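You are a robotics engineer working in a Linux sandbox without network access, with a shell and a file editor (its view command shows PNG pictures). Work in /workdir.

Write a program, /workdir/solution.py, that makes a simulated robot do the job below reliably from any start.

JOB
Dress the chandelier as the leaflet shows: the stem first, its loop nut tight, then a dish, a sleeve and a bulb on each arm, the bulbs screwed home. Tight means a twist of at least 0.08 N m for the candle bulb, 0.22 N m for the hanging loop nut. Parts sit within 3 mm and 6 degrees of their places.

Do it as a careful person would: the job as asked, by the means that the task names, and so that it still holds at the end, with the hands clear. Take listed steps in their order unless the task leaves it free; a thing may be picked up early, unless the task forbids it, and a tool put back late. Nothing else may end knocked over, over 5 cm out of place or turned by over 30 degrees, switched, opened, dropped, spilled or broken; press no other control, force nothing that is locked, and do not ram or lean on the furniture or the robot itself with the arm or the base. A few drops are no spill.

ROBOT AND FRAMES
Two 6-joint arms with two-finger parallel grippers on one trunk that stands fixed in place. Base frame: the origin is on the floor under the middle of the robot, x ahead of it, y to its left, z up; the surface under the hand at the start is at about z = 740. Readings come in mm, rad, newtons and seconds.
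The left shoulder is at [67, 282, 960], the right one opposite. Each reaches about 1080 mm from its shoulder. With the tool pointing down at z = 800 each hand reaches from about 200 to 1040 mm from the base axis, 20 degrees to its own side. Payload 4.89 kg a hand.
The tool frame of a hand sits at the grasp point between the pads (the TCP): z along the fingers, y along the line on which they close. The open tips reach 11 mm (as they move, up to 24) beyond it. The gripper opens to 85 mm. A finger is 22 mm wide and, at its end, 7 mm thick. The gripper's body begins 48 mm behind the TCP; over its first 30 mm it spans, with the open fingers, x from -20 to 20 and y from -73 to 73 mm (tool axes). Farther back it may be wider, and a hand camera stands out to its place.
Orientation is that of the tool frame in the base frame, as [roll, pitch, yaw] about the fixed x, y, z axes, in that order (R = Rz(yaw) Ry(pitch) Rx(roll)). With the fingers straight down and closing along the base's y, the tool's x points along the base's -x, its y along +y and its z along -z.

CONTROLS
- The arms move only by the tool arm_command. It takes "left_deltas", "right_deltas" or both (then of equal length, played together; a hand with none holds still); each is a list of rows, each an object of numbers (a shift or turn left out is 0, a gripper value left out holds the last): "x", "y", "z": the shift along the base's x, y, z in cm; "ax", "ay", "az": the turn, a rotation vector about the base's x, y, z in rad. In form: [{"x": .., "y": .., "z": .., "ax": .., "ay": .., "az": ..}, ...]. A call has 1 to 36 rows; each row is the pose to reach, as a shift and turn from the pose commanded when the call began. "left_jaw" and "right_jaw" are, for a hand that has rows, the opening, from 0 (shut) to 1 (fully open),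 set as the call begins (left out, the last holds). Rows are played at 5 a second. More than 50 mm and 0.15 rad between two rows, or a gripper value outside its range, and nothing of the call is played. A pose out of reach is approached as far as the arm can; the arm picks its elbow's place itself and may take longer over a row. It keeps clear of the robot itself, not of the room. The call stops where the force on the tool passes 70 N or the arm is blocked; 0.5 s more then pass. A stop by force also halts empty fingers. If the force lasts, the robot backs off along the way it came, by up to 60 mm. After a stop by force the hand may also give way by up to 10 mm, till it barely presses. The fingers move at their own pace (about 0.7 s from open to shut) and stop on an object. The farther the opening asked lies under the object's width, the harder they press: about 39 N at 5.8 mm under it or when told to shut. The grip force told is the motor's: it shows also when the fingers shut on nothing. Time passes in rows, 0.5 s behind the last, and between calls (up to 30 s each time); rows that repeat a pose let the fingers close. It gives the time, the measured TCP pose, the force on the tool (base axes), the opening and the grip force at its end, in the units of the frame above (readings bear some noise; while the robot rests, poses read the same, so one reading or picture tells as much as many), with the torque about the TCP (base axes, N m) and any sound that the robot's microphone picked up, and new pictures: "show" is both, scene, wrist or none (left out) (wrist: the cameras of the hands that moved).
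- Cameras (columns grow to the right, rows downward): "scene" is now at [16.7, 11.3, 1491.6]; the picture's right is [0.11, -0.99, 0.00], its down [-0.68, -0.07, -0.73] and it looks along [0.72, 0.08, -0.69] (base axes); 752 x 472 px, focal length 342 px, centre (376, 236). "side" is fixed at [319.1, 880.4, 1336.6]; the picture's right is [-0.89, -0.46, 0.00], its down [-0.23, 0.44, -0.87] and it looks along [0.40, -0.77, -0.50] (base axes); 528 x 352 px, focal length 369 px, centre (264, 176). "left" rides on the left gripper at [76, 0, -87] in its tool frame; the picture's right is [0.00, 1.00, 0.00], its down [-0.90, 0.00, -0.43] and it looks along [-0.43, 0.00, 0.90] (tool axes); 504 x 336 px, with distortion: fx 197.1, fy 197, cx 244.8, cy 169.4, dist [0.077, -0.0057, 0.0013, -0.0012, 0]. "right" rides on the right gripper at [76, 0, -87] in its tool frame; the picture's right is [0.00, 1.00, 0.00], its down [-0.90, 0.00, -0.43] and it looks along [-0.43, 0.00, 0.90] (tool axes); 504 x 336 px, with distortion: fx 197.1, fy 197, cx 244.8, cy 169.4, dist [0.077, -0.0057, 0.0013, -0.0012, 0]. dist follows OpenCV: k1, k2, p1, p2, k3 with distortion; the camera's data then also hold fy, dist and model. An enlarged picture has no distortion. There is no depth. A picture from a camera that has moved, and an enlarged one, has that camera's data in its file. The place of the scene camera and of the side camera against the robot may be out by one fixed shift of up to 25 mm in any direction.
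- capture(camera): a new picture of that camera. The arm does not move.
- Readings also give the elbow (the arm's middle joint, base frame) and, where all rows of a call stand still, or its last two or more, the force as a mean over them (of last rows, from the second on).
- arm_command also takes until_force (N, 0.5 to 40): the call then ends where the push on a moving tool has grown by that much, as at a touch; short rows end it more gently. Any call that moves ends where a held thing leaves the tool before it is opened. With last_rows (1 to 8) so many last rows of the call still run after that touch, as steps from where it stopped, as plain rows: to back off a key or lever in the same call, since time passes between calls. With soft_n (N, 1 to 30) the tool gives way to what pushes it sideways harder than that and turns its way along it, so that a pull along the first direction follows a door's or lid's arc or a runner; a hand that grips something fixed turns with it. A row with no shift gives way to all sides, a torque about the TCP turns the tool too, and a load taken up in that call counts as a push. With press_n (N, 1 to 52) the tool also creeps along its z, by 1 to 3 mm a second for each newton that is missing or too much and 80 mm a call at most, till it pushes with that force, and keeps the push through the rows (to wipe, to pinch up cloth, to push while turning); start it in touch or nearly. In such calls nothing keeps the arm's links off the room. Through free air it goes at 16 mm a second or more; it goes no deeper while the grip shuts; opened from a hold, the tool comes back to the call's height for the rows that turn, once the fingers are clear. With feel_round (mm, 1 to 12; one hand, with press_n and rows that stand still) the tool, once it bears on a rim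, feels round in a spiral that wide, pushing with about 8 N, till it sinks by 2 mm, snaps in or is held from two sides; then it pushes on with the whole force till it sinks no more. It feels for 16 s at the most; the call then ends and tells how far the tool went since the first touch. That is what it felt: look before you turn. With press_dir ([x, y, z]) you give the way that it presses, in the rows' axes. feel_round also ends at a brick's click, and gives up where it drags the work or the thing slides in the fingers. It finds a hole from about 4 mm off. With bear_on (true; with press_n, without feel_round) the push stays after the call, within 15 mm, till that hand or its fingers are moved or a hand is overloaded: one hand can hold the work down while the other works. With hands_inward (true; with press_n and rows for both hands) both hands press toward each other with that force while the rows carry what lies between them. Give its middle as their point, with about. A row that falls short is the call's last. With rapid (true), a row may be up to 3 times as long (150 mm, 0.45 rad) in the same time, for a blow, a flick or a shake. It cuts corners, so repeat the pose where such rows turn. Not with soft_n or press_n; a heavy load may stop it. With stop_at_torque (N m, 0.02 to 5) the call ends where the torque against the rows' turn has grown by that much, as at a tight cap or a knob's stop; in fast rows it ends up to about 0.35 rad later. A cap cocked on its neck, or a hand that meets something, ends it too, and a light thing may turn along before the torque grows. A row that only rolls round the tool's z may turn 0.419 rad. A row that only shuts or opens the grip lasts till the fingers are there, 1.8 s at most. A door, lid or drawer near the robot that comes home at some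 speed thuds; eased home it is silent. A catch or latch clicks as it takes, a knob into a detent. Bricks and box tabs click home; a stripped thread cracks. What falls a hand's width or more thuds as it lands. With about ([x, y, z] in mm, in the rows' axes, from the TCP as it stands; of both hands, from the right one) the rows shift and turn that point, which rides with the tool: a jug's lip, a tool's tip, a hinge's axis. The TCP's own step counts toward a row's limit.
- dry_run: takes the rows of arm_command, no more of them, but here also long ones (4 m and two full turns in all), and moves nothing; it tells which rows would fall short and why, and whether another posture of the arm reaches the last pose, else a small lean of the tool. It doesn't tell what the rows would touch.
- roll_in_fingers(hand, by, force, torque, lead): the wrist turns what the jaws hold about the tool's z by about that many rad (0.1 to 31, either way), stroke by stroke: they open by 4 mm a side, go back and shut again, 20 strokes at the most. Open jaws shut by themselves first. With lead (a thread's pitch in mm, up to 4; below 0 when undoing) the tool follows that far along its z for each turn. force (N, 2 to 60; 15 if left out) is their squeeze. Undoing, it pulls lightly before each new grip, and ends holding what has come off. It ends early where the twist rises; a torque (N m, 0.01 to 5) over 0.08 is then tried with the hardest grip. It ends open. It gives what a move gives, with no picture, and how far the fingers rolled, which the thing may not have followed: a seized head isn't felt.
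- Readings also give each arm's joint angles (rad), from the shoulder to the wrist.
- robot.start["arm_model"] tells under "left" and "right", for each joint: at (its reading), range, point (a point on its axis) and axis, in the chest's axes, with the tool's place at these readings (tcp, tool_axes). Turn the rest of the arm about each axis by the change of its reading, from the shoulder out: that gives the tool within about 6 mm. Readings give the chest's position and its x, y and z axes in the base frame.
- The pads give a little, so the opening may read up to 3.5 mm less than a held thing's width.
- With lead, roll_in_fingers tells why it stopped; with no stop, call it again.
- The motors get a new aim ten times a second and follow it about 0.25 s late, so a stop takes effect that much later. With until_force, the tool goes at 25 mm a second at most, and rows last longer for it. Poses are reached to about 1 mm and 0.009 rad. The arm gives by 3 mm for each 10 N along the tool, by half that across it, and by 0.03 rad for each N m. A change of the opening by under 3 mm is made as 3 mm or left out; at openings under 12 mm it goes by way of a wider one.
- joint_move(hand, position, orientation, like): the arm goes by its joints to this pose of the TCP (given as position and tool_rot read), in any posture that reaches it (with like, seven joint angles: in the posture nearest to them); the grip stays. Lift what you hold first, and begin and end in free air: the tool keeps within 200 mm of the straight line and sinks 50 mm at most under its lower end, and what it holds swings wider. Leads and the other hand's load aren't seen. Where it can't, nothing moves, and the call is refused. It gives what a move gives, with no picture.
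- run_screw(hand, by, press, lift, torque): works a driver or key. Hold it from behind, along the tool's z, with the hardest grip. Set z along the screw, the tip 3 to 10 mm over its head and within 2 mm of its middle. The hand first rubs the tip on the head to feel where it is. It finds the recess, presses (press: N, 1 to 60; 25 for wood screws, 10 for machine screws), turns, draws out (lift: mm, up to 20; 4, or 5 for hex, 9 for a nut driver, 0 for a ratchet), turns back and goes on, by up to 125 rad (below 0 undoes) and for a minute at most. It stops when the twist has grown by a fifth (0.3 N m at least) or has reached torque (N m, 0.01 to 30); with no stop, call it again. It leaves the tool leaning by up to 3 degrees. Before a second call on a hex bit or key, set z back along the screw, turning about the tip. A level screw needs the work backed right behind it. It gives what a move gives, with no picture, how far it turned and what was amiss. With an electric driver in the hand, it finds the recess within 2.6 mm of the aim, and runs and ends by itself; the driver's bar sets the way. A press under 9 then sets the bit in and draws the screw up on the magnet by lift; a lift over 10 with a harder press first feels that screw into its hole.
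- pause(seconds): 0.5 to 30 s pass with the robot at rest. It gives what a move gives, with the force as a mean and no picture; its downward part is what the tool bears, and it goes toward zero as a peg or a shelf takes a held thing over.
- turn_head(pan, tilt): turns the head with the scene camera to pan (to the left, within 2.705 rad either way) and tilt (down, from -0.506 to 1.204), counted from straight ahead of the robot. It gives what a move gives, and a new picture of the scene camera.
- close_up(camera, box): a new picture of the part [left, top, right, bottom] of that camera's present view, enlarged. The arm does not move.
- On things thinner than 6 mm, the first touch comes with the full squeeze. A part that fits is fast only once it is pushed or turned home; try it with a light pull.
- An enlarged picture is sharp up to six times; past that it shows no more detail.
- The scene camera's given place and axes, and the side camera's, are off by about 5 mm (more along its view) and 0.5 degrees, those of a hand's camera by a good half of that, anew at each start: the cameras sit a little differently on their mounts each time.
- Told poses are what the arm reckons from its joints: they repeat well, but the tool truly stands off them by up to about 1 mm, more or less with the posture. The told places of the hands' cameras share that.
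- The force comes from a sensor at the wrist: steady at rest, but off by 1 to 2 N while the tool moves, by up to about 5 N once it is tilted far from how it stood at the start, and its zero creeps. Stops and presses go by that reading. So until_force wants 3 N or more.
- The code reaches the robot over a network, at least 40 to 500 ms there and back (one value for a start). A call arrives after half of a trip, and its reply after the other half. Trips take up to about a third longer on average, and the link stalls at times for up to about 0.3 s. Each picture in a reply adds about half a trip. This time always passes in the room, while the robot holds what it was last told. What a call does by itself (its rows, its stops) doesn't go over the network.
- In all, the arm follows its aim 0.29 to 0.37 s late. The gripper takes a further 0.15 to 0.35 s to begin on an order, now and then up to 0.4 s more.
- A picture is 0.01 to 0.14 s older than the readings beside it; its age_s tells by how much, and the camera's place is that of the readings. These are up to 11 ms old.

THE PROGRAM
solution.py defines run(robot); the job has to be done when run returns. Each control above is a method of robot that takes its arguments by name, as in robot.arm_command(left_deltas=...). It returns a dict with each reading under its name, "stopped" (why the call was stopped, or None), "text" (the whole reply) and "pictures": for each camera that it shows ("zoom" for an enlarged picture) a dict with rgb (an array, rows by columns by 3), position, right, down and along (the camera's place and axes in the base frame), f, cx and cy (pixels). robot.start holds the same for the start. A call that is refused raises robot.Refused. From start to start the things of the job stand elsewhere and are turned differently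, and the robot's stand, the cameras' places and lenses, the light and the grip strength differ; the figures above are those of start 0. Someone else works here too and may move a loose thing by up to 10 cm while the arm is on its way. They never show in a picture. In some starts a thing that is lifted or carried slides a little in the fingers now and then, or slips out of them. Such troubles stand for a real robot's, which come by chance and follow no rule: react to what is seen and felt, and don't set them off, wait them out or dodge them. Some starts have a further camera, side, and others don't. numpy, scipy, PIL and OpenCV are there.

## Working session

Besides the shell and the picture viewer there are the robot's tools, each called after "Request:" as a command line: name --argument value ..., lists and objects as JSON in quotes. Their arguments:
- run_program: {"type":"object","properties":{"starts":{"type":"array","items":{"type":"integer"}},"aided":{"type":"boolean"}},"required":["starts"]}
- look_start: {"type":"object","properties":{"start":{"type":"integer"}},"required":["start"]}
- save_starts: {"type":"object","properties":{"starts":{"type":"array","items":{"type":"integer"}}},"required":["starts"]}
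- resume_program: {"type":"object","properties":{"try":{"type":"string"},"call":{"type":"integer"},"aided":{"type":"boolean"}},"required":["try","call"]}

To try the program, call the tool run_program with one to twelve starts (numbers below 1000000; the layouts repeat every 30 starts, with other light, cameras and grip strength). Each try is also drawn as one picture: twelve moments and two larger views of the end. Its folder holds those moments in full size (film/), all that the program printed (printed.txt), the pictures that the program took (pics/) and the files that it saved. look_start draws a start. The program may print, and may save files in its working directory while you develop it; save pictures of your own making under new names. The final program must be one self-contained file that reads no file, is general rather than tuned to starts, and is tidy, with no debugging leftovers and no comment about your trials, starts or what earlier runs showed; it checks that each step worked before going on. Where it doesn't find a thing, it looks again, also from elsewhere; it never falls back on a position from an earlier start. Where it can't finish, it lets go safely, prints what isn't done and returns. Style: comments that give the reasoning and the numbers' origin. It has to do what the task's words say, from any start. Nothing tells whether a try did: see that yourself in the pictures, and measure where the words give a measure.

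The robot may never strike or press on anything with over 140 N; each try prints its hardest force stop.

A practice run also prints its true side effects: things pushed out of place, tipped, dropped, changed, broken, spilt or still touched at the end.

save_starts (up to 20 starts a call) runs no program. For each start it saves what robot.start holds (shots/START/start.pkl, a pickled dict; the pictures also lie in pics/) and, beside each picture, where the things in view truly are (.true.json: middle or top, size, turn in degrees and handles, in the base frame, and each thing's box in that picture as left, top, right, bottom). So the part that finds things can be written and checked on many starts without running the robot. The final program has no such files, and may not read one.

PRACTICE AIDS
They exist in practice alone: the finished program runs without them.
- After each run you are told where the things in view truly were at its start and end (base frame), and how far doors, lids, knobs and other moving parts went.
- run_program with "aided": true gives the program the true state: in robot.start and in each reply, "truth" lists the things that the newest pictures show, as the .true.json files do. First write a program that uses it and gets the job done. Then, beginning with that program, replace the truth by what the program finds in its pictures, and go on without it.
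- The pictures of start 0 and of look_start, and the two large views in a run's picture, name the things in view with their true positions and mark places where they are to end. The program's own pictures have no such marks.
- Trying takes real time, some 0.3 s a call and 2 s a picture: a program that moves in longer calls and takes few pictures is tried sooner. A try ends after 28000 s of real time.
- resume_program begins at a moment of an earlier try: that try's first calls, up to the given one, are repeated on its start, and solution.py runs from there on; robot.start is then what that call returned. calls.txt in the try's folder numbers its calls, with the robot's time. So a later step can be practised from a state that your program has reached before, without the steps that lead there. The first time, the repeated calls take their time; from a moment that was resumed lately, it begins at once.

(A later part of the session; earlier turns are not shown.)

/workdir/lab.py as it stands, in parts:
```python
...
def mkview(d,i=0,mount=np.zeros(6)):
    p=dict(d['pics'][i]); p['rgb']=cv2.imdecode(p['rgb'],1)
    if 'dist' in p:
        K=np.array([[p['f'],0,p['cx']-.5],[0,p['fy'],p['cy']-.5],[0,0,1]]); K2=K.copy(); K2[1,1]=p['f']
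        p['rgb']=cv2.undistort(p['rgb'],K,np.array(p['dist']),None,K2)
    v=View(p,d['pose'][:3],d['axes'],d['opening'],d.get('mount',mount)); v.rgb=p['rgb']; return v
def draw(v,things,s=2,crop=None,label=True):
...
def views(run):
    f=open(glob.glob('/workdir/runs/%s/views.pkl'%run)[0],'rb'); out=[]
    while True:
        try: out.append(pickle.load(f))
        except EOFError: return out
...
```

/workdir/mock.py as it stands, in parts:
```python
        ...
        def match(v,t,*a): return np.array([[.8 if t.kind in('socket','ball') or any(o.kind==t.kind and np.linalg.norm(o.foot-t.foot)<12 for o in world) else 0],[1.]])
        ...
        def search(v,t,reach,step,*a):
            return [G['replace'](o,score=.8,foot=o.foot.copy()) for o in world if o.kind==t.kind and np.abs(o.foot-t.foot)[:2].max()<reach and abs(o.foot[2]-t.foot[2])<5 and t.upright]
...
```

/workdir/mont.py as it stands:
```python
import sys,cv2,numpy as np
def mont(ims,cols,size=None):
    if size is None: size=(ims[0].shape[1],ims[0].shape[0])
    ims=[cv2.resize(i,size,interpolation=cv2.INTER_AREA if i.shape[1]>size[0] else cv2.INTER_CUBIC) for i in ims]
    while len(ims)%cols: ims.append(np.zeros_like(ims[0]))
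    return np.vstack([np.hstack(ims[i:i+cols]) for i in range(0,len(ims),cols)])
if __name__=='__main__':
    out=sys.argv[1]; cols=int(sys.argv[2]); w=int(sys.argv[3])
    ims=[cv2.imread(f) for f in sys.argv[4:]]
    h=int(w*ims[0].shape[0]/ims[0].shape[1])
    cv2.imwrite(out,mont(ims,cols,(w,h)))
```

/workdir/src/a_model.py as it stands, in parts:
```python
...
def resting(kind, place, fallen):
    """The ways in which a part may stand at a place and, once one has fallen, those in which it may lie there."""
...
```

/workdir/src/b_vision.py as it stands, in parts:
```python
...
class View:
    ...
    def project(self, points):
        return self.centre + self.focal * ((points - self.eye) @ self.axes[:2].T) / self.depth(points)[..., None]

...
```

Request:
run_program --starts '[101,102,103,120]'

```text
start 101: the program ran to its end; ended at 1301 s after 475 calls; force stops 0; side effects: none; picture: runs/015_start101/film.png
truly, at the start (base frame, mm): blue drip dish middle [788.0, 210.0, 748.0], turned -80.0 degrees; candle sleeve middle [890.0, 419.0, 778.0], turned -90.0 degrees; blue drip dish middle [696.0, 267.0, 748.0], turned -97.0 degrees; candle sleeve middle [890.0, 355.0, 778.0], turned -90.0 degrees; blue drip dish middle [692.0, 435.0, 748.0], turned -86.0 degrees; candle sleeve middle [890.0, 291.0, 778.0], turned -90.0 degrees; blue drip dish middle [882.0, 186.0, 748.0], turned -89.0 degrees; candle sleeve middle [950.0, 387.0, 778.0], turned -90.0 degrees; blue drip dish middle [782.0, 379.0, 748.0], turned -89.0 degrees; candle sleeve middle [950.0, 323.0, 778.0], turned -90.0 degrees; brass collar middle [799.0, -178.0, 747.0], turned -68.0 degrees; blue pottery vase middle [693.0, -276.0, 767.0], turned -89.0 degrees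; white china bead middle [738.0, -393.0, 757.0], turned -104.0 degrees; brass crown middle [798.0, -274.0, 748.0], turned -73.0 degrees; candle bulb middle [890.0, -231.0, 791.0], turned -90.0 degrees; candle bulb middle [890.0, -295.0, 791.0], turned -90.0 degrees
truly, at the end (base frame, mm): blue drip dish middle [739.0, 103.0, 828.0], turned -99.0 degrees; candle sleeve middle [965.0, 29.0, 854.0], turned -134.0 degrees; blue drip dish middle [879.0, 149.0, 828.0], turned -118.0 degrees; candle sleeve middle [879.0, 148.0, 854.0], turned -109.0 degrees; blue drip dish middle [965.0, 29.0, 828.0], turned -151.0 degrees; candle sleeve middle [879.0, -89.0, 854.0], turned -115.0 degrees; blue drip dish middle [739.0, -44.0, 828.0], turned -74.0 degrees; candle sleeve middle [739.0, 104.0, 854.0], turned -115.0 degrees; blue drip dish middle [878.0, -90.0, 828.0], turned -112.0 degrees; candle sleeve middle [739.0, -44.0, 854.0], turned -125.0 degrees; brass collar middle [840.0, 30.0, 827.0], turned -24.0 degrees; blue pottery vase middle [840.0, 29.0, 862.0], turned -40.0 degrees; white china bead middle [840.0, 30.0, 907.0], turned -59.0 degrees; brass crown middle [841.0, 30.0, 933.0], turned -96.0 degrees; candle bulb middle [879.0, -89.0, 916.0], turned -75.0 degrees; candle bulb middle [879.0, 149.0, 916.0], turned -66.0 degrees
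3 beside 66 az 40.00 12.00 held [ 0.   0.7 -1.1] [-0.2  0.2] 0.84 0.84 target [-0.2  0.9] 0.90 w 32.00
998 down 7.47 of 6.60 [ 0.1 -0.5] [ 0.8 -0.6  0.6] w 32.00 row's line, as far along as the tool got
1001 after 67 [0.3 0.5 0.1] 0.99 0.00
1001 arc right 0 355.00 30.00
1004 after 68 [1.2 1.2 1.1] 0.89 -0.00
1016 stroke 355.00 30.02 729 w 33.10 [0.2 0.3 3. ] 2.00 
1027 stroke 355.00 29.91 404 w 32.80 [-0.2  1.3  2.4] 2.00 
1037 stroke 355.00 30.05 79 w 33.10 [ 0.5 -0.5  2.6] 2.00 
1058 stroke 355.00 263.51 -12 w 32.80 [-2.8 -0.8  0.2] -10.00 stopped in row 13 (right hand): the torque grew by the amount asked; t
1077 tighten [10, 11, 7, 12, 12, 14, 9, 13, 14, 13, 51] released 52.00
1083 screwed True -28.12
1083 == CK 18 395
1083 plan bulb[ 949.4 -326.3  743.9] s0.83 right [85. 40.] [0. 0.] 9.42
1094 shut 69 bulb[ 950.  -326.9  743.9] s1.00 [0.2 0.1 1.8] w 33.10 41.1
1101 beside 70 az 55.00 12.00 held [-0.1  0.4 -0.9] [ 0.  -0.1] 0.89 0.89 target [0.2 1.1] 0.88 w 33.10
1106 down 7.72 of 6.60 [ 0.2 -0.2] [ 0.6 -0.3  1.5] w 32.80 row's line, as far along as the tool got
1109 after 71 [0.2 0.4 0.3] 0.98 -0.00
1109 arc left 0 -30.00 -355.00
1117 after 72 [ 1.1 -1.   1.1] 0.89 -0.00
1127 stroke -30.00 -354.99 729 w 33.70 [0.  0.6 0.9] 3.00 
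1138 stroke -30.00 -354.98 404 w 32.80 [-0.1  0.9  2.5] 3.00 
1148 stroke -30.00 -355.00 79 w 32.80 [-0.4  0.9  0.4] 2.00 
1170 stroke -30.00 -125.19 -16 w 32.80 [-0.6  0.9  0. ] -7.00 stopped in row 16 (left hand): the torque grew by the amount asked; th
1184 tighten [11, 9, 14, 14, 13, 14, 18, 79] released 80.00
1189 screwed True -27.12
1189 == CK 19 433
1189 plan bulb[ 949.9 -263.6  743.9] s0.82 right [75. 40.] [0. 0.] 9.75
1203 shut 73 bulb[ 950.  -262.9  743.9] s1.00 [-0.  -0.   0.1] w 32.80 42.8
1209 beside 74 az 45.00 12.00 held [ 0.3  0.8 -1.1] [-0.   0.2] 0.85 0.85 target [ 0.5 -0.1] 0.90 w 32.80
1214 down 7.68 of 6.60 [0.  0.9] [ 0.  -0.5  1.3] w 32.80 row's line, as far along as the tool got
1217 after 75 [-0.   0.4 -0. ] 1.00 0.00
1217 arc right 0 355.00 35.00
1219 after 76 [1.2 1.2 1.1] 0.92 -0.00
1231 stroke 355.00 35.00 734 w 32.00 [ 0.1 -0.7  0.5] 0.00 
1241 stroke 355.00 34.97 414 w 32.80 [ 0.4 -0.5  3.3] 2.00 
1252 stroke 355.00 34.94 94 w 33.10 [3.3 0.1 1. ] 1.00 
1273 stroke 355.00 244.32 -16 w 33.10 [-0.4 -0.6  0.3] -12.00 stopped in row 17 (right hand): the torque grew by the amount asked; t
1289 tighten [13, 13, 6, 11, 12, 9, 13, 18, 44] released 45.00
1294 screwed True -29.46
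The chandelier is dressed.

start 102: the program ran to its end; ended at 394 s after 148 calls; force stops 0; side effects: none; picture: runs/015_start102/film.png
truly, at the start (base frame, mm): blue drip dish middle [762.0, 158.0, 748.0], turned -82.0 degrees; candle sleeve middle [890.0, 419.0, 778.0], turned -90.0 degrees; blue drip dish middle [720.0, 304.0, 748.0], turned -85.0 degrees; candle sleeve middle [890.0, 355.0, 778.0], turned -90.0 degrees; blue drip dish middle [699.0, 450.0, 748.0], turned -102.0 degrees; candle sleeve middle [890.0, 291.0, 778.0], turned -90.0 degrees; blue drip dish middle [919.0, 192.0, 748.0], turned -106.0 degrees; candle sleeve middle [950.0, 387.0, 778.0], turned -90.0 degrees; blue drip dish middle [797.0, 435.0, 748.0], turned -90.0 degrees; candle sleeve middle [950.0, 323.0, 778.0], turned -90.0 degrees; brass collar middle [758.0, -179.0, 747.0], turned -76.0 degrees; blue pottery vase middle [719.0, -280.0, 767.0], turned -100.0 degrees; white china bead middle [825.0, -228.0, 757.0], turned -108.0 degrees; brass crown middle [750.0, -97.0, 748.0], turned -109.0 degrees; candle bulb middle [890.0, -231.0, 791.0], turned -90.0 degrees; candle bulb middle [890.0, -295.0, 791.0], turned -90.0 degrees
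truly, at the end (base frame, mm): blue drip dish middle [762.0, 158.0, 748.0], turned -82.0 degrees; candle sleeve middle [890.0, 419.0, 778.0], turned -90.0 degrees; blue drip dish middle [720.0, 304.0, 748.0], turned -85.0 degrees; candle sleeve middle [890.0, 355.0, 778.0], turned -90.0 degrees; blue drip dish middle [699.0, 450.0, 748.0], turned -102.0 degrees; candle sleeve middle [890.0, 291.0, 778.0], turned -90.0 degrees; blue drip dish middle [919.0, 192.0, 748.0], turned -106.0 degrees; candle sleeve middle [950.0, 387.0, 778.0], turned -90.0 degrees; blue drip dish middle [797.0, 435.0, 748.0], turned -90.0 degrees; candle sleeve middle [950.0, 323.0, 778.0], turned -90.0 degrees; brass collar middle [840.0, 30.0, 827.0], turned -38.0 degrees; blue pottery vase middle [840.0, 29.0, 862.0], turned -44.0 degrees; white china bead middle [840.0, 30.0, 907.0], turned -78.0 degrees; brass crown middle [840.0, 30.0, 932.0], turned -120.0 degrees; candle bulb middle [890.0, -231.0, 791.0], turned -90.0 degrees; candle bulb middle [890.0, -295.0, 791.0], turned -90.0 degrees
 1.342, 2.731]
right_elbow: [57.1, -412.0, 1384.8]
left joints allow a turn about the tool's z of: [5.76, -0.349]
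chest position: [-0.1, -0.1, 960.0]
chest axes: [[1.0, 0.0, 0.0], [0.0, 1.0, 0.0], [0.0, 0.0, 1.0]]
head pan, tilt: [0.045, 0.576]
392 TROUBLE the left hand did not get to its place: None []
393 SHORT [ 640.  400. 1060.  -10.   30.] [[ 640.  400. 1060.  -10.   30.], [ 640.  400. 1060.  -10.   30.], [ 640.  400. 1060.  -10.   30.]] t: 393.4
left_position: [640.6, 395.1, 1060.3]
left_tool_rot: [-3.136, -0.511, -0.19]
left_wrist_force: [-1.4, 0.0, 1.1]
left_mean force: [-1.43, -0.14, 0.91]
left_ft_torque: [0.05, -0.05, 0.0]
left_gripper_width: 70.7
left_grip_force: 0.0
left_joint angles: [-0.284, -0.009, 0.0, 1.995, 2.452, 1.351, 2.721]
left_elbow: [58.0, 412.1, 1385.1]
right_position: [640.4, -399.7, 1059.8]
right_tool_rot: [3.142, -0.527, 0.171]
right_wrist_force: [-0.3, 0.2, -0.2]
right_mean force: [-0.28, 0.2, -0.25]
right_ft_torque: [-0.03, -0.07, 0.02]
right_gripper_width: 39.2
right_grip_force: 0.1
right_joint angles: [-0.297, -0.012, 0.0, 2.009, 2.475, 1.342, 2.731]
right_elbow: [57.1, -412.0, 1384.8]
left joints allow a turn about the tool's z of: [5.76, -0.349]
chest position: [-0.1, -0.1, 960.0]
chest axes: [[1.0, 0.0, 0.0], [0.0, 1.0, 0.0], [0.0, 0.0, 1.0]]
head pan, tilt: [0.045, 0.576]
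394 SHORT [ 640.  400. 1060.  -10.   30.] [[ 640.  400. 1060.  -10.   30.], [ 640.  400. 1060.  -10.   30.], [ 640.  400. 1060.  -10.   30.]] t: 394.4
left_position: [640.6, 395.1, 1060.3]
left_tool_rot: [-3.136, -0.511, -0.19]
left_wrist_force: [-1.6, 0.0, 0.8]
left_mean force: [-1.43, -0.15, 0.9]
left_ft_torque: [0.04, -0.09, 0.01]
left_gripper_width: 70.7
left_grip_force: 0.0
left_joint angles: [-0.284, -0.009, 0.0, 1.995, 2.452, 1.351, 2.721]
left_elbow: [58.0, 412.1, 1385.1]
right_position: [640.4, -399.7, 1059.8]
right_tool_rot: [3.142, -0.527, 0.171]
right_wrist_force: [-0.3, 0.2, -0.1]
right_mean force: [-0.26, 0.19, -0.23]
right_ft_torque: [-0.05, -0.05, 0.02]
right_gripper_width: 39.2
right_grip_force: 0.1
right_joint angles: [-0.297, -0.012, 0.0, 2.009, 2.475, 1.342, 2.731]
right_elbow: [57.1, -412.0, 1384.8]
left joints allow a turn about the tool's z of: [5.76, -0.349]
chest position: [-0.1, -0.1, 960.0]
chest axes: [[1.0, 0.0, 0.0], [0.0, 1.0, 0.0], [0.0, 0.0, 1.0]]
head pan, tilt: [0.045, 0.576]
394 TROUBLE the left hand did not get to its place: None []
The hands are not back at rest, since the left hand did not get to its place: None.

start 103: the program ran to its end; ended at 380 s after 139 calls; force stops 0; side effects: none; picture: runs/015_start103/film.png
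truly, at the start (base frame, mm): blue drip dish middle [737.0, 212.0, 748.0], turned -108.0 degrees; candle sleeve middle [890.0, 419.0, 778.0], turned -90.0 degrees; blue drip dish middle [691.0, 303.0, 748.0], turned -89.0 degrees; candle sleeve middle [890.0, 355.0, 778.0], turned -90.0 degrees; blue drip dish middle [721.0, 467.0, 748.0], turned -87.0 degrees; candle sleeve middle [890.0, 291.0, 778.0], turned -90.0 degrees; blue drip dish middle [841.0, 195.0, 748.0], turned -112.0 degrees; candle sleeve middle [950.0, 387.0, 778.0], turned -90.0 degrees; blue drip dish middle [777.0, 386.0, 748.0], turned -81.0 degrees; candle sleeve middle [950.0, 323.0, 778.0], turned -90.0 degrees; brass collar middle [709.0, -179.0, 747.0], turned -114.0 degrees; blue pottery vase middle [706.0, -278.0, 767.0], turned -78.0 degrees; white china bead middle [726.0, -382.0, 757.0], turned -89.0 degrees; brass crown middle [911.0, -146.0, 748.0], turned -109.0 degrees; candle bulb middle [890.0, -231.0, 791.0], turned -90.0 degrees; candle bulb middle [890.0, -295.0, 791.0], turned -90.0 degrees
truly, at the end (base frame, mm): blue drip dish middle [737.0, 212.0, 748.0], turned -108.0 degrees; candle sleeve middle [890.0, 419.0, 778.0], turned -90.0 degrees; blue drip dish middle [691.0, 303.0, 748.0], turned -89.0 degrees; candle sleeve middle [890.0, 355.0, 778.0], turned -90.0 degrees; blue drip dish middle [721.0, 467.0, 748.0], turned -87.0 degrees; candle sleeve middle [890.0, 291.0, 778.0], turned -90.0 degrees; blue drip dish middle [841.0, 195.0, 748.0], turned -112.0 degrees; candle sleeve middle [950.0, 387.0, 778.0], turned -90.0 degrees; blue drip dish middle [777.0, 386.0, 748.0], turned -81.0 degrees; candle sleeve middle [950.0, 323.0, 778.0], turned -90.0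 degrees; brass collar middle [840.0, 30.0, 827.0], turned -95.0 degrees; blue pottery vase middle [841.0, 30.0, 862.0], turned -28.0 degrees; white china bead middle [841.0, 30.0, 907.0], turned -44.0 degrees; brass crown middle [840.0, 30.0, 932.0], turned -173.0 degrees; candle bulb middle [890.0, -231.0, 791.0], turned -90.0 degrees; candle bulb middle [890.0, -295.0, 791.0], turned -90.0 degrees
 to its place: None []
373 plan dish[692.  303.3 740.2] s0.67 left [-15.  35.] [0. 0.] 11.70
374 SHORT [686.2 304.9 839.3 -15.   35. ] [[686.2 304.9 839.3 -15.   35. ], [686.2 304.9 839.3 -15.   35. ], [686.2 304.9 839.3 -15.   35. ]] t: 374.4
left_position: [686.5, 308.3, 841.5]
left_tool_rot: [-3.136, -0.62, -0.269]
left_wrist_force: [2.4, -1.5, -1.8]
left_mean force: [2.28, -1.4, -1.79]
left_ft_torque: [0.09, 0.13, 0.08]
left_gripper_width: 70.7
left_grip_force: 0.0
left_joint angles: [-0.12, 0.518, 0.0, 2.135, 3.239, 1.354, 2.82]
left_elbow: [270.2, 438.0, 1329.1]
right_position: [639.2, -398.6, 1060.0]
right_tool_rot: [-3.135, -0.516, 0.176]
right_wrist_force: [-0.1, 0.4, 0.6]
right_mean force: [-0.01, 0.33, 0.76]
right_ft_torque: [-0.05, 0.05, -0.04]
right_gripper_width: 40.0
right_grip_force: 0.0
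right_joint angles: [-0.297, -0.012, 0.0, 2.002, 2.456, 1.339, 2.723]
right_elbow: [56.9, -411.7, 1385.0]
left joints allow a turn about the tool's z of: [5.76, -0.175]
chest position: [0.1, -0.1, 960.1]
chest axes: [[1.0, 0.0, 0.0], [0.0, 1.0, 0.0], [0.0, 0.0, 1.0]]
head pan, tilt: [0.084, 0.744]
375 SHORT [686.2 304.9 839.3 -15.   35. ] [[686.2 304.9 839.3 -15.   35. ], [686.2 304.9 839.3 -15.   35. ], [686.2 304.9 839.3 -15.   35. ]] t: 375.4
left_position: [686.5, 308.3, 841.5]
left_tool_rot: [-3.136, -0.62, -0.269]
left_wrist_force: [2.2, -1.3, -1.8]
left_mean force: [2.27, -1.42, -1.78]
left_ft_torque: [0.07, 0.1, 0.06]
left_gripper_width: 70.7
left_grip_force: 0.1
left_joint angles: [-0.12, 0.518, 0.0, 2.135, 3.239, 1.354, 2.82]
left_elbow: [270.2, 438.0, 1329.1]
right_position: [639.2, -398.6, 1060.0]
right_tool_rot: [-3.135, -0.516, 0.176]
right_wrist_force: [0.1, 0.1, 0.7]
right_mean force: [-0.02, 0.33, 0.75]
right_ft_torque: [-0.01, 0.06, -0.02]
right_gripper_width: 40.0
right_grip_force: 0.0
right_joint angles: [-0.297, -0.012, 0.0, 2.002, 2.456, 1.339, 2.723]
right_elbow: [56.9, -411.7, 1385.0]
left joints allow a turn about the tool's z of: [5.76, -0.175]
chest position: [0.1, -0.1, 960.1]
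chest axes: [[1.0, 0.0, 0.0], [0.0, 1.0, 0.0], [0.0, 0.0, 1.0]]
head pan, tilt: [0.084, 0.744]
375 TROUBLE the left hand did not get to its place: None []
Stopped, since the left hand did not get to its place: None. Not done: dish on arm 0, dish on arm 1, dish on arm 4, dish on arm 2, dish on arm 3, sleeve on arm 0, sleeve on arm 1, sleeve on arm 4, sleeve on arm 2, sleeve on arm 3, bulb on arm 0, bulb on arm 1, bulb on arm 4, bulb on arm 2, bulb on arm 3.

start 120: the program ran to its end; ended at 1402 s after 473 calls; force stops 0; side effects: none; picture: runs/015_start120/film.png
truly, at the start (base frame, mm): blue drip dish middle [787.0, 199.0, 748.0], turned -70.0 degrees; candle sleeve middle [840.0, 469.0, 778.0], turned -90.0 degrees; blue drip dish middle [668.0, 270.0, 748.0], turned -115.0 degrees; candle sleeve middle [840.0, 405.0, 778.0], turned -90.0 degrees; blue drip dish middle [653.0, 506.0, 748.0], turned -92.0 degrees; candle sleeve middle [840.0, 341.0, 778.0], turned -90.0 degrees; blue drip dish middle [760.0, 322.0, 748.0], turned -67.0 degrees; candle sleeve middle [900.0, 437.0, 778.0], turned -90.0 degrees; blue drip dish middle [658.0, 367.0, 748.0], turned -92.0 degrees; candle sleeve middle [900.0, 373.0, 778.0], turned -90.0 degrees; brass collar middle [660.0, -113.0, 747.0], turned -93.0 degrees; blue pottery vase middle [676.0, -215.0, 767.0], turned -77.0 degrees; white china bead middle [687.0, -356.0, 757.0], turned -99.0 degrees; brass crown middle [761.0, -126.0, 748.0], turned -90.0 degrees; candle bulb middle [840.0, -181.0, 791.0], turned -90.0 degrees; candle bulb middle [840.0, -245.0, 791.0], turned -90.0 degrees
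truly, at the end (base frame, mm): blue drip dish middle [689.0, 6.0, 828.0], turned -70.0 degrees; candle sleeve middle [915.0, 79.0, 854.0], turned -159.0 degrees; blue drip dish middle [828.0, -39.0, 828.0], turned 152.0 degrees; candle sleeve middle [829.0, 198.0, 854.0], turned -109.0 degrees; blue drip dish middle [915.0, 80.0, 828.0], turned -160.0 degrees; candle sleeve middle [829.0, -40.0, 854.0], turned 175.0 degrees; blue drip dish middle [689.0, 153.0, 828.0], turned -92.0 degrees; candle sleeve middle [689.0, 154.0, 854.0], turned -114.0 degrees; blue drip dish middle [829.0, 198.0, 828.0], turned -122.0 degrees; candle sleeve middle [689.0, 7.0, 854.0], turned -129.0 degrees; brass collar middle [790.0, 80.0, 827.0], turned -74.0 degrees; blue pottery vase middle [790.0, 80.0, 862.0], turned -33.0 degrees; white china bead middle [790.0, 80.0, 907.0], turned -59.0 degrees; brass crown middle [790.0, 79.0, 932.0], turned -71.0 degrees; candle bulb middle [829.0, -39.0, 916.0], turned -70.0 degrees; candle bulb middle [829.0, 199.0, 916.0], turned -119.0 degrees
5.00 12.00 held [ 0.3 -0.5 -1.1] [ 0.2 -0.4] 0.88 0.88 target [0.3 0.1] 0.89 w 31.90
1075 down 7.73 of 6.60 [0.3 0.6] [ 0.8 -0.3  1.8] w 31.90 row's line, as far along as the tool got
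1078 after 66 [0.5 0.5 0.2] 0.98 -0.00
1078 arc right 0 355.00 35.00
1081 after 67 [1.1 0.9 1.1] 0.88 -0.00
1094 stroke 355.00 35.03 734 w 33.10 [ 4.7  3.7 -0.3] 0.00 
1105 stroke 355.00 34.97 414 w 32.90 [ 4.1  3.3 -1.1] 0.00 
1116 stroke 355.00 35.03 94 w 32.90 [0.2 3.  0.5] 0.00 
1138 stroke 355.00 247.47 -13 w 31.90 [ 0.8  1.3 -1.6] -13.00 stopped in row 14 (right hand): the torque grew by the amount asked; t
1157 tighten [11, 12, 12, 6, 12, 14, 13, 14, 31] released 31.00
1163 screwed True -26.15
1163 == CK 18 390
1163 plan bulb[ 899.6 -276.5  743.9] s0.88 right [80. 45.] [0. 0.] 9.26
1174 shut 68 bulb[ 899.9 -277.9  743.8] s0.99 [-0.4 -0.7 -0.4] w 32.90 34.0
1182 beside 69 az 60.00 12.00 held [ 0.9  0.7 -0.8] [0.1 0. ] 0.92 0.92 target [0.6 0.5] 0.82 w 32.90
1188 down 7.51 of 6.60 [-0.1 -0.2] [ 0.9 -0.7  2.7] w 32.90 row's line, as far along as the tool got
1191 after 70 [0.1 0.  0.8] 0.99 0.00
1191 arc left 0 -30.00 -355.00
1200 after 71 [ 0.7 -0.6  0.9] 0.87 -0.00
1211 stroke -30.00 -355.02 729 w 32.90 [ 0.6 -1.1 -0.9] 2.00 
1221 stroke -30.00 -354.98 404 w 32.90 [-0.8 -0.8 -0.2] 1.00 
1233 stroke -30.00 -355.00 79 w 33.10 [ 0.3 -1.2 -0.2] 1.00 
1254 stroke -30.00 -121.58 -12 w 33.10 [ 0.  -0.8 -0.3] -10.00 stopped in row 13 (left hand): the torque grew by the amount asked; th
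1273 tighten [12, 14, 5, 15, 9, 14, 12, 17, 16, 47] released 46.00
1279 screwed True -26.64
1279 == CK 19 430
1279 plan bulb[ 900.  -213.6  743.7] s0.79 right [70. 40.] [0. 0.] 9.20
1294 shut 72 bulb[ 900.  -213.4  743.9] s1.00 [-0.2  0.  -0.1] w 33.10 34.7
1300 beside 73 az 50.00 12.00 held [-1.9 -3.2 -0.7] [ 0.1 -0. ] 0.75 0.75 target [0.8 0.7] 0.89 w 32.90
1306 down 8.05 of 6.60 [-0.1 -0.1] [ 1.  -0.3  1.8] w 32.90 row's line, as far along as the tool got
1309 after 74 [0.6 0.7 0.8] 1.00 0.00
1309 arc left 0 -40.00 -355.00
1318 after 75 [ 0.4 -0.4  0.8] 0.89 -0.00
1329 stroke -40.00 -355.10 739 w 32.90 [-1.   1.9  2.6] 4.00 
1339 stroke -40.00 -355.05 424 w 33.10 [ 3.1 -1.2 -0.6] 3.00 
1349 stroke -40.00 -355.10 109 w 32.90 [-1.4  1.7 -0.1] 2.00 
1371 stroke -40.00 -161.80 -13 w 32.40 [-0.5 -0.4  0.1] -9.00 stopped in row 14 (left hand): the torque grew by the amount asked; th
1390 tighten [7, 9, 12, 9, 15, 12, 12, 10, 13, 39] released 41.00
1396 screwed True -27.09
The chandelier is dressed.
```

```bash
cd /workdir && for s in 102 103; do grep -E "^[0-9]+ " runs/015_start$s/printed.txt | sed -n '/CK 04/,$p' | cut -c1-230 | head -30; echo; done; grep -E "^[0-9]+ " runs/015_start101/printed.txt | sed -n '/CK 04/,/CK 05/p' | cut -c1-200; tail -45 runs/015_start102/calls.txt | head -24 | cut -c1-220
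```

```text
186 == CK 04 68
186 plan nut[ 811.3 -333.7  739.6] s0.75 loop154 right [10. 35.] [0. 0.] 11.70
191 anew 23 nut[ 811.6 -333.   739.8] s0.76 loop153 1.00 True -99.00
191 plan nut[ 811.6 -333.   739.8] s0.76 loop153 right [300.  35.] [0. 0.] 9.70
210 shut 24 nut[ 812.3 -333.5  740. ] s0.73 loop155 [ 0.2 -0.2  0.3] w 27.50 23.0
222 beside 25 az 50.00 12.00 held [-1.2 -1.5 -0.2] [ 0.2 -0.4] 0.81 0.81 target [0.7 0.7] 0.67 w 27.50
228 down 7.59 of 7.20 [-0.1  0. ] [-0.4  0.2 -0.1] w 27.50 row's line, as far along as the tool got
232 after 26 [0.7 0.7 0.3] 0.65 0.16
232 arc left 0 -35.00 -355.00
240 after 27 [ 0.3  0.8 -0.9] 0.60 -0.17
250 stroke -94.32 -355.00 1131 w 6.50 [-0.8  3.7  0.4] 4.00 
258 stroke -175.01 -354.95 951 w 6.50 [-2.6  5.2  1.2] 5.00 
267 stroke -174.92 -354.95 771 w 6.50 [-2.7  5.2  1.1] 6.00 
276 stroke -174.90 -354.90 591 w 6.50 [1.1 5.5 1.3] 5.00 
285 stroke -174.88 -355.00 411 w 6.50 [-4.4  7.8  0.9] 5.00 
295 stroke -174.99 -354.98 231 w 6.50 [-3.1  6.9  0.2] 4.00 
306 stroke -174.95 -354.95 51 w 6.50 [-4.1  8.2  0.9] 5.00 
334 stroke -174.91 -271.48 -45 w 6.50 [-1.8  0.6  0.5] -5.00 stopped in row 30 (left hand): the torque grew by the amount asked; th
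356 tighten [13, 15, 16, 16, 16, 19, 19, 22, 24, 28, 29, 34, 39] released 41.00
363 screwed True -63.84
363 == CK 05 124
363 plan dish[699.5 449.  740.3] s0.62 left [-0. 35.] [0. 0.] 11.70
368 SHORT [693.5 449.  839.4   0.   35. ] [[ 840.2   28.1 1040.8  -35.    20. ], [ 693.5  449.  1040.8    0.    35. ], [693.5 449.  839.4   0.   35. ]] t: 368.2
369 SHORT [693.5 449.  839.4   0.   35. ] [[ 840.2   28.1 1040.8  -35.    20. ], [ 693.5  449.  1040.8    0.    35. ], [693.5 449.  839.4   0.   35. ]] t: 369.3
369 TROUBLE the left hand did not get to its place: None []
369 plan dish[699.5 449.  740.3] s0.62 left [-0. 35.] [0. 0.] 11.70
370 SHORT [693.5 449.  839.4   0.   35. ] [[693.5 449.  839.4   0.   35. ], [693.5 449.  839.4   0.   35. ], [693.5 449.  839.4   0.   35. ]] t: 370.4
371 SHORT [693.5 449.  839.4   0.   35. ] [[693.5 449.  839.4   0.   35. ], [693.5 449.  839.4   0.   35. ], [693.5 449.  839.4   0.   35. ]] t: 371.4
371 TROUBLE the left hand did not get to its place: None []
371 plan dish[699.5 449.  740.3] s0.62 left [-0. 35.] [0. 0.] 11.70

177 == CK 04 64
177 plan nut[ 812.2 -346.8  740. ] s0.73 loop113 right [80. 35.] [0. 0.] 11.70
182 anew 21 nut[ 812.4 -346.9  740. ] s0.44 loop148 1.00 False 12
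182 plan nut[ 812.4 -346.9  740. ] s0.44 loop148 right [295.  35.] [0. 0.] 9.70
191 anew 22 nut[ 812.2 -346.8  740. ] s0.42 loop55 1.00 False 12
191 plan nut[ 812.2 -346.8  740. ] s0.42 loop55 right [20. 35.] [0. 0.] 11.70
201 anew 23 nut[ 812.3 -347.   739.9] s0.43 loop91 1.00 False 12
201 plan nut[ 812.3 -347.   739.9] s0.43 loop91 right [55. 35.] [0. 0.] 11.70
212 shut 24 nut[ 812.4 -347.1  740. ] s0.45 loop93 [ 0.   0.2 -0. ] w 28.10 41.9
218 beside 25 az 50.00 12.00 held [ 1.3 -0.7  0.1] [0.5 0.3] 0.52 0.48 target [0.1 0.3] 0.74 w 28.10
224 down 0.29 of 7.20 [-0.  -0.6] [-1.5  1.  -0.7] w 28.10 row's line, as far along as the tool got
226 down 6.79 of 7.20 [ 0.8 -1.4] [ 1.  -0.4  0.7] w 28.10 row's line, as far along as the tool got
229 after 26 [0.1 0.3 0.4] 0.58 163.97
229 arc left 0 -35.00 -355.00
238 after 27 [ 0.1 -0.   0.5] 0.76 3.77
248 stroke -80.80 -355.08 1118 w 6.50 [-3.9 -1.6  0.1] 4.00 
257 stroke -175.08 -354.95 938 w 6.50 [-3.5 -2.3  0.1] 4.00 
266 stroke -174.97 -355.08 758 w 6.50 [-4.2 -1.5 -0.1] 4.00 
275 stroke -175.10 -355.08 578 w 6.50 [-5.1 -1.4  0. ] 5.00 
284 stroke -175.11 -355.05 398 w 6.50 [-4.  -1.4  0. ] 4.00 
293 stroke -175.05 -354.98 218 w 6.50 [-3.6 -1.8 -0.3] 4.00 
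306 stroke -175.01 -354.98 38 w 6.50 [-8.2 -1.6  0. ] 3.00 
328 stroke -175.00 -254.80 -42 w 6.50 [ 0.9 -0.4  0.1] -12.00 stopped in row 18 (left hand): the torque grew by the amount asked; th
353 tighten [12, 12, 13, 12, 15, 18, 19, 21, 21, 24, 28, 28, 35, 41] released 42.00
359 screwed True -62.28
359 == CK 05 125
359 plan dish[692.  303.3 740.2] s0.67 left [-15.  35.] [0. 0.] 11.70
363 SHORT [686.2 304.9 839.3 -15.   35. ] [[ 840.5   30.4 1040.8  -35.    20. ], [ 686.2  304.9 1040.8  -15.    35. ], [686.2 304.9 839.3 -15.   35. ]] t: 363.9
364 SHORT [686.2 304.9 839.3 -15.   35. ] [[ 840.5   30.4 1040.8  -35.    20. ], [ 686.2  304.9 1040.8  -15.    35. ], [686.2 304.9 839.3 -15.   35. ]] t: 364.9
364 TROUBLE the left hand did not get to its place: None []

173 == CK 04 64
173 plan nut[ 809.7 -360.1  739.9] s0.60 loop122 right [90. 35.] [0. 0.] 11.70
185 shut 21 nut[ 809.5 -360.1  739.9] s0.49 loop88 [-0.2 -0.5  0.2] w 27.50 42.9
191 beside 22 az 50.00 12.00 held [ 0.2  0.7 -0.4] [0.3 0.5] 0.52 0.37 target [0.2 0.6] 0.71 w 27.50
197 down 7.55 of 7.20 [-0.1 -0. ] [ 0.2 -0.5  1. ] w 27.50 row's line, as far along as the tool got
199 after 23 [ 0.2  0.4 -0.1] 0.63 74.91
199 arc left 0 -35.00 -355.00
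207 after 24 [ 0.3 -0.2 -0.4] 0.73 -1.36
218 stroke -82.64 -355.03 1120 w 6.50 [-0.6  0.6 -0.2] 4.00 
226 stroke -175.00 -355.06 940 w 6.50 [-1.5  1.  -0.3] 4.00 
234 stroke -175.01 -354.99 760 w 6.50 [-0.9  0.4 -0.1] 4.00 
243 stroke -174.97 -355.02 580 w 6.50 [-2.1  1.5  0.4] 4.00 
251 stroke -175.01 -355.00 400 w 6.50 [-1.6  1.4  0. ] 4.00 
259 stroke -175.01 -355.00 220 w 6.50 [-1.5  0.3 -0.4] 2.00 
271 stroke -174.95 -354.95 40 w 6.50 [-0.4  0.3 -0.5] 3.00 
295 stroke -174.95 -255.49 -41 w 6.50 [-0.2 -0.1  0. ] -11.00 stopped in row 19 (left hand): the torque grew by the amount asked; th
318 tighten [13, 13, 13, 14, 15, 13, 17, 16, 20, 20, 17, 19, 24, 27, 26, 44] released 43.00
324 screwed True -64.26
324 == CK 05 119
104 314.3 s arm_command
105 325.5 s arm_command
106 334.8 s arm_command
107 336.4 s arm_command
108 338.2 s arm_command
109 339.5 s arm_command
110 340.7 s arm_command
111 341.9 s arm_command
112 343.1 s arm_command
113 344.4 s arm_command
114 345.6 s arm_command
115 346.8 s arm_command
116 348.0 s arm_command
117 349.3 s arm_command
118 350.5 s arm_command
119 351.7 s arm_command
120 352.9 s arm_command
121 354.2 s arm_command
122 356.6 s arm_command
123 361.1 s arm_command
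124 363.1 s arm_command
125 368.2 s arm_command
126 369.3 s arm_command
127 370.4 s arm_command
```

View /workdir/runs/015_start101/film.png

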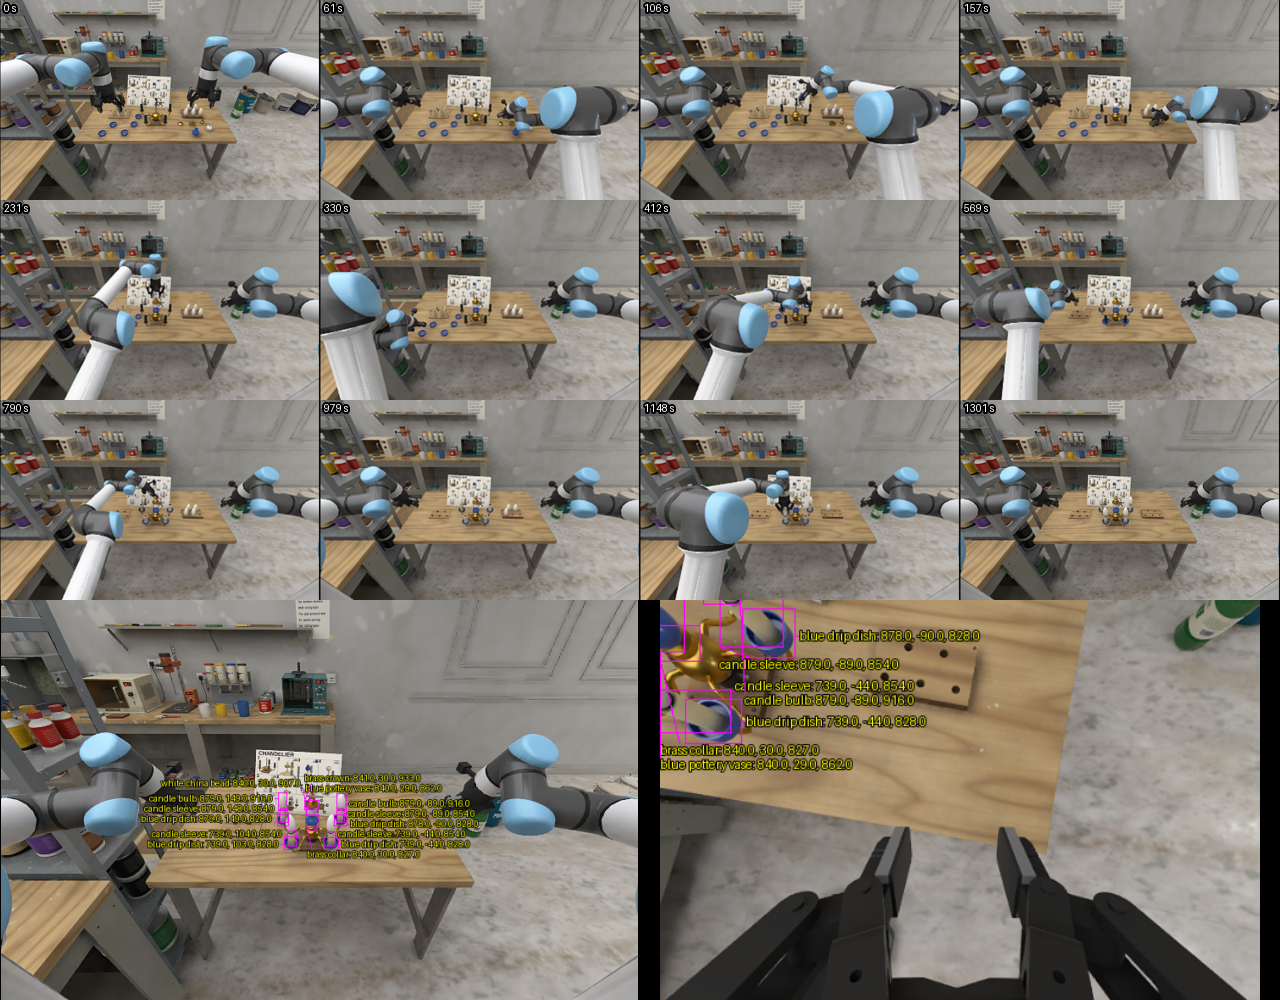

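```bash
cd /workdir && cat > t11.py <<'E'
from lab import *
ims=[]
for run,ns in (('015_start101',(21,)),('015_start102',(23,24)),('015_start103',(21,22,23,24)),('015_start120',(21,)),('014_start25',(21,)),('014_start1',(21,23)),('014_start3',(21,))):
    V=views(run)
    for n in ns:
        d=V[n]; v=mkview(d)
        found=sorted([t for g in resting('nut',d['pose'][:3],False) for t in v.search(g,30,3.0)],key=lambda t:-t.score)
        print(run,n,d['tag'],[(round(t.loop),round(float(t.score),2),round(float(v.match(t)[0][0]),2)) for t in found])
        u,w=v.project(found[0].middle)
        ims.append(cv2.getRectSubPix(draw(v,[],6,label=False),(330,330),(6*u,6*w))); ims.append(cv2.getRectSubPix(draw(v,found[:1],6,label=False),(330,330),(6*u,6*w)))
cv2.imwrite('v/a.png',mont(ims,6,(300,300)))
E
python3 t11.py
```

```text
015_start101 21 grasp [(88, 0.49, 0.67), (62, 0.46, 0.64), (2, 0.42, 0.59), (30, 0.41, 0.6), (152, 0.38, 0.53), (118, 0.29, 0.43)]
015_start102 23 grasp [(154, 0.76, 0.88), (88, 0.44, 0.63), (62, 0.43, 0.63), (30, 0.42, 0.64), (124, 0.38, 0.55), (1, 0.36, 0.53)]
015_start102 24 grasp [(155, 0.73, 0.82), (89, 0.42, 0.58), (58, 0.41, 0.6), (31, 0.39, 0.58), (2, 0.35, 0.49), (121, 0.34, 0.5)]
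015_start103 21 grasp [(148, 0.44, 0.62), (58, 0.43, 0.63), (90, 0.41, 0.56), (-2, 0.39, 0.59), (32, 0.39, 0.58), (122, 0.19, 0.29)]
015_start103 22 grasp [(55, 0.43, 0.61), (151, 0.42, 0.59), (31, 0.41, 0.6), (1, 0.4, 0.59), (87, 0.38, 0.51), (121, 0.18, 0.26)]
015_start103 23 grasp [(117, 0.44, 0.62), (92, 0.43, 0.59), (58, 0.41, 0.6), (0, 0.38, 0.58), (31, 0.38, 0.58), (152, 0.37, 0.54)]
015_start103 24 grasp [(94, 0.45, 0.61), (56, 0.42, 0.6), (118, 0.41, 0.59), (152, 0.4, 0.58), (29, 0.39, 0.6), (0, 0.38, 0.57)]
015_start120 21 grasp [(125, 0.73, 0.91), (-2, 0.43, 0.64), (62, 0.42, 0.65), (153, 0.39, 0.54), (31, 0.38, 0.61), (89, 0.37, 0.53)]
014_start25 21 take [(86, 0.45, 0.64), (57, 0.44, 0.65), (29, 0.43, 0.65), (1, 0.41, 0.63), (154, 0.4, 0.56), (118, 0.25, 0.36)]
014_start1 21 take [(115, 0.74, 0.9), (64, 0.46, 0.63), (-1, 0.42, 0.61), (152, 0.42, 0.59), (86, 0.41, 0.55), (34, 0.41, 0.6)]
014_start1 23 take [(89, 0.52, 0.73), (120, 0.45, 0.62), (31, 0.44, 0.64), (-1, 0.41, 0.59), (148, 0.41, 0.6), (59, 0.27, 0.41)]
014_start3 21 take [(122, 0.79, 0.89), (62, 0.47, 0.69), (32, 0.42, 0.63), (149, 0.41, 0.57), (-1, 0.41, 0.62), (91, 0.41, 0.58)]
```

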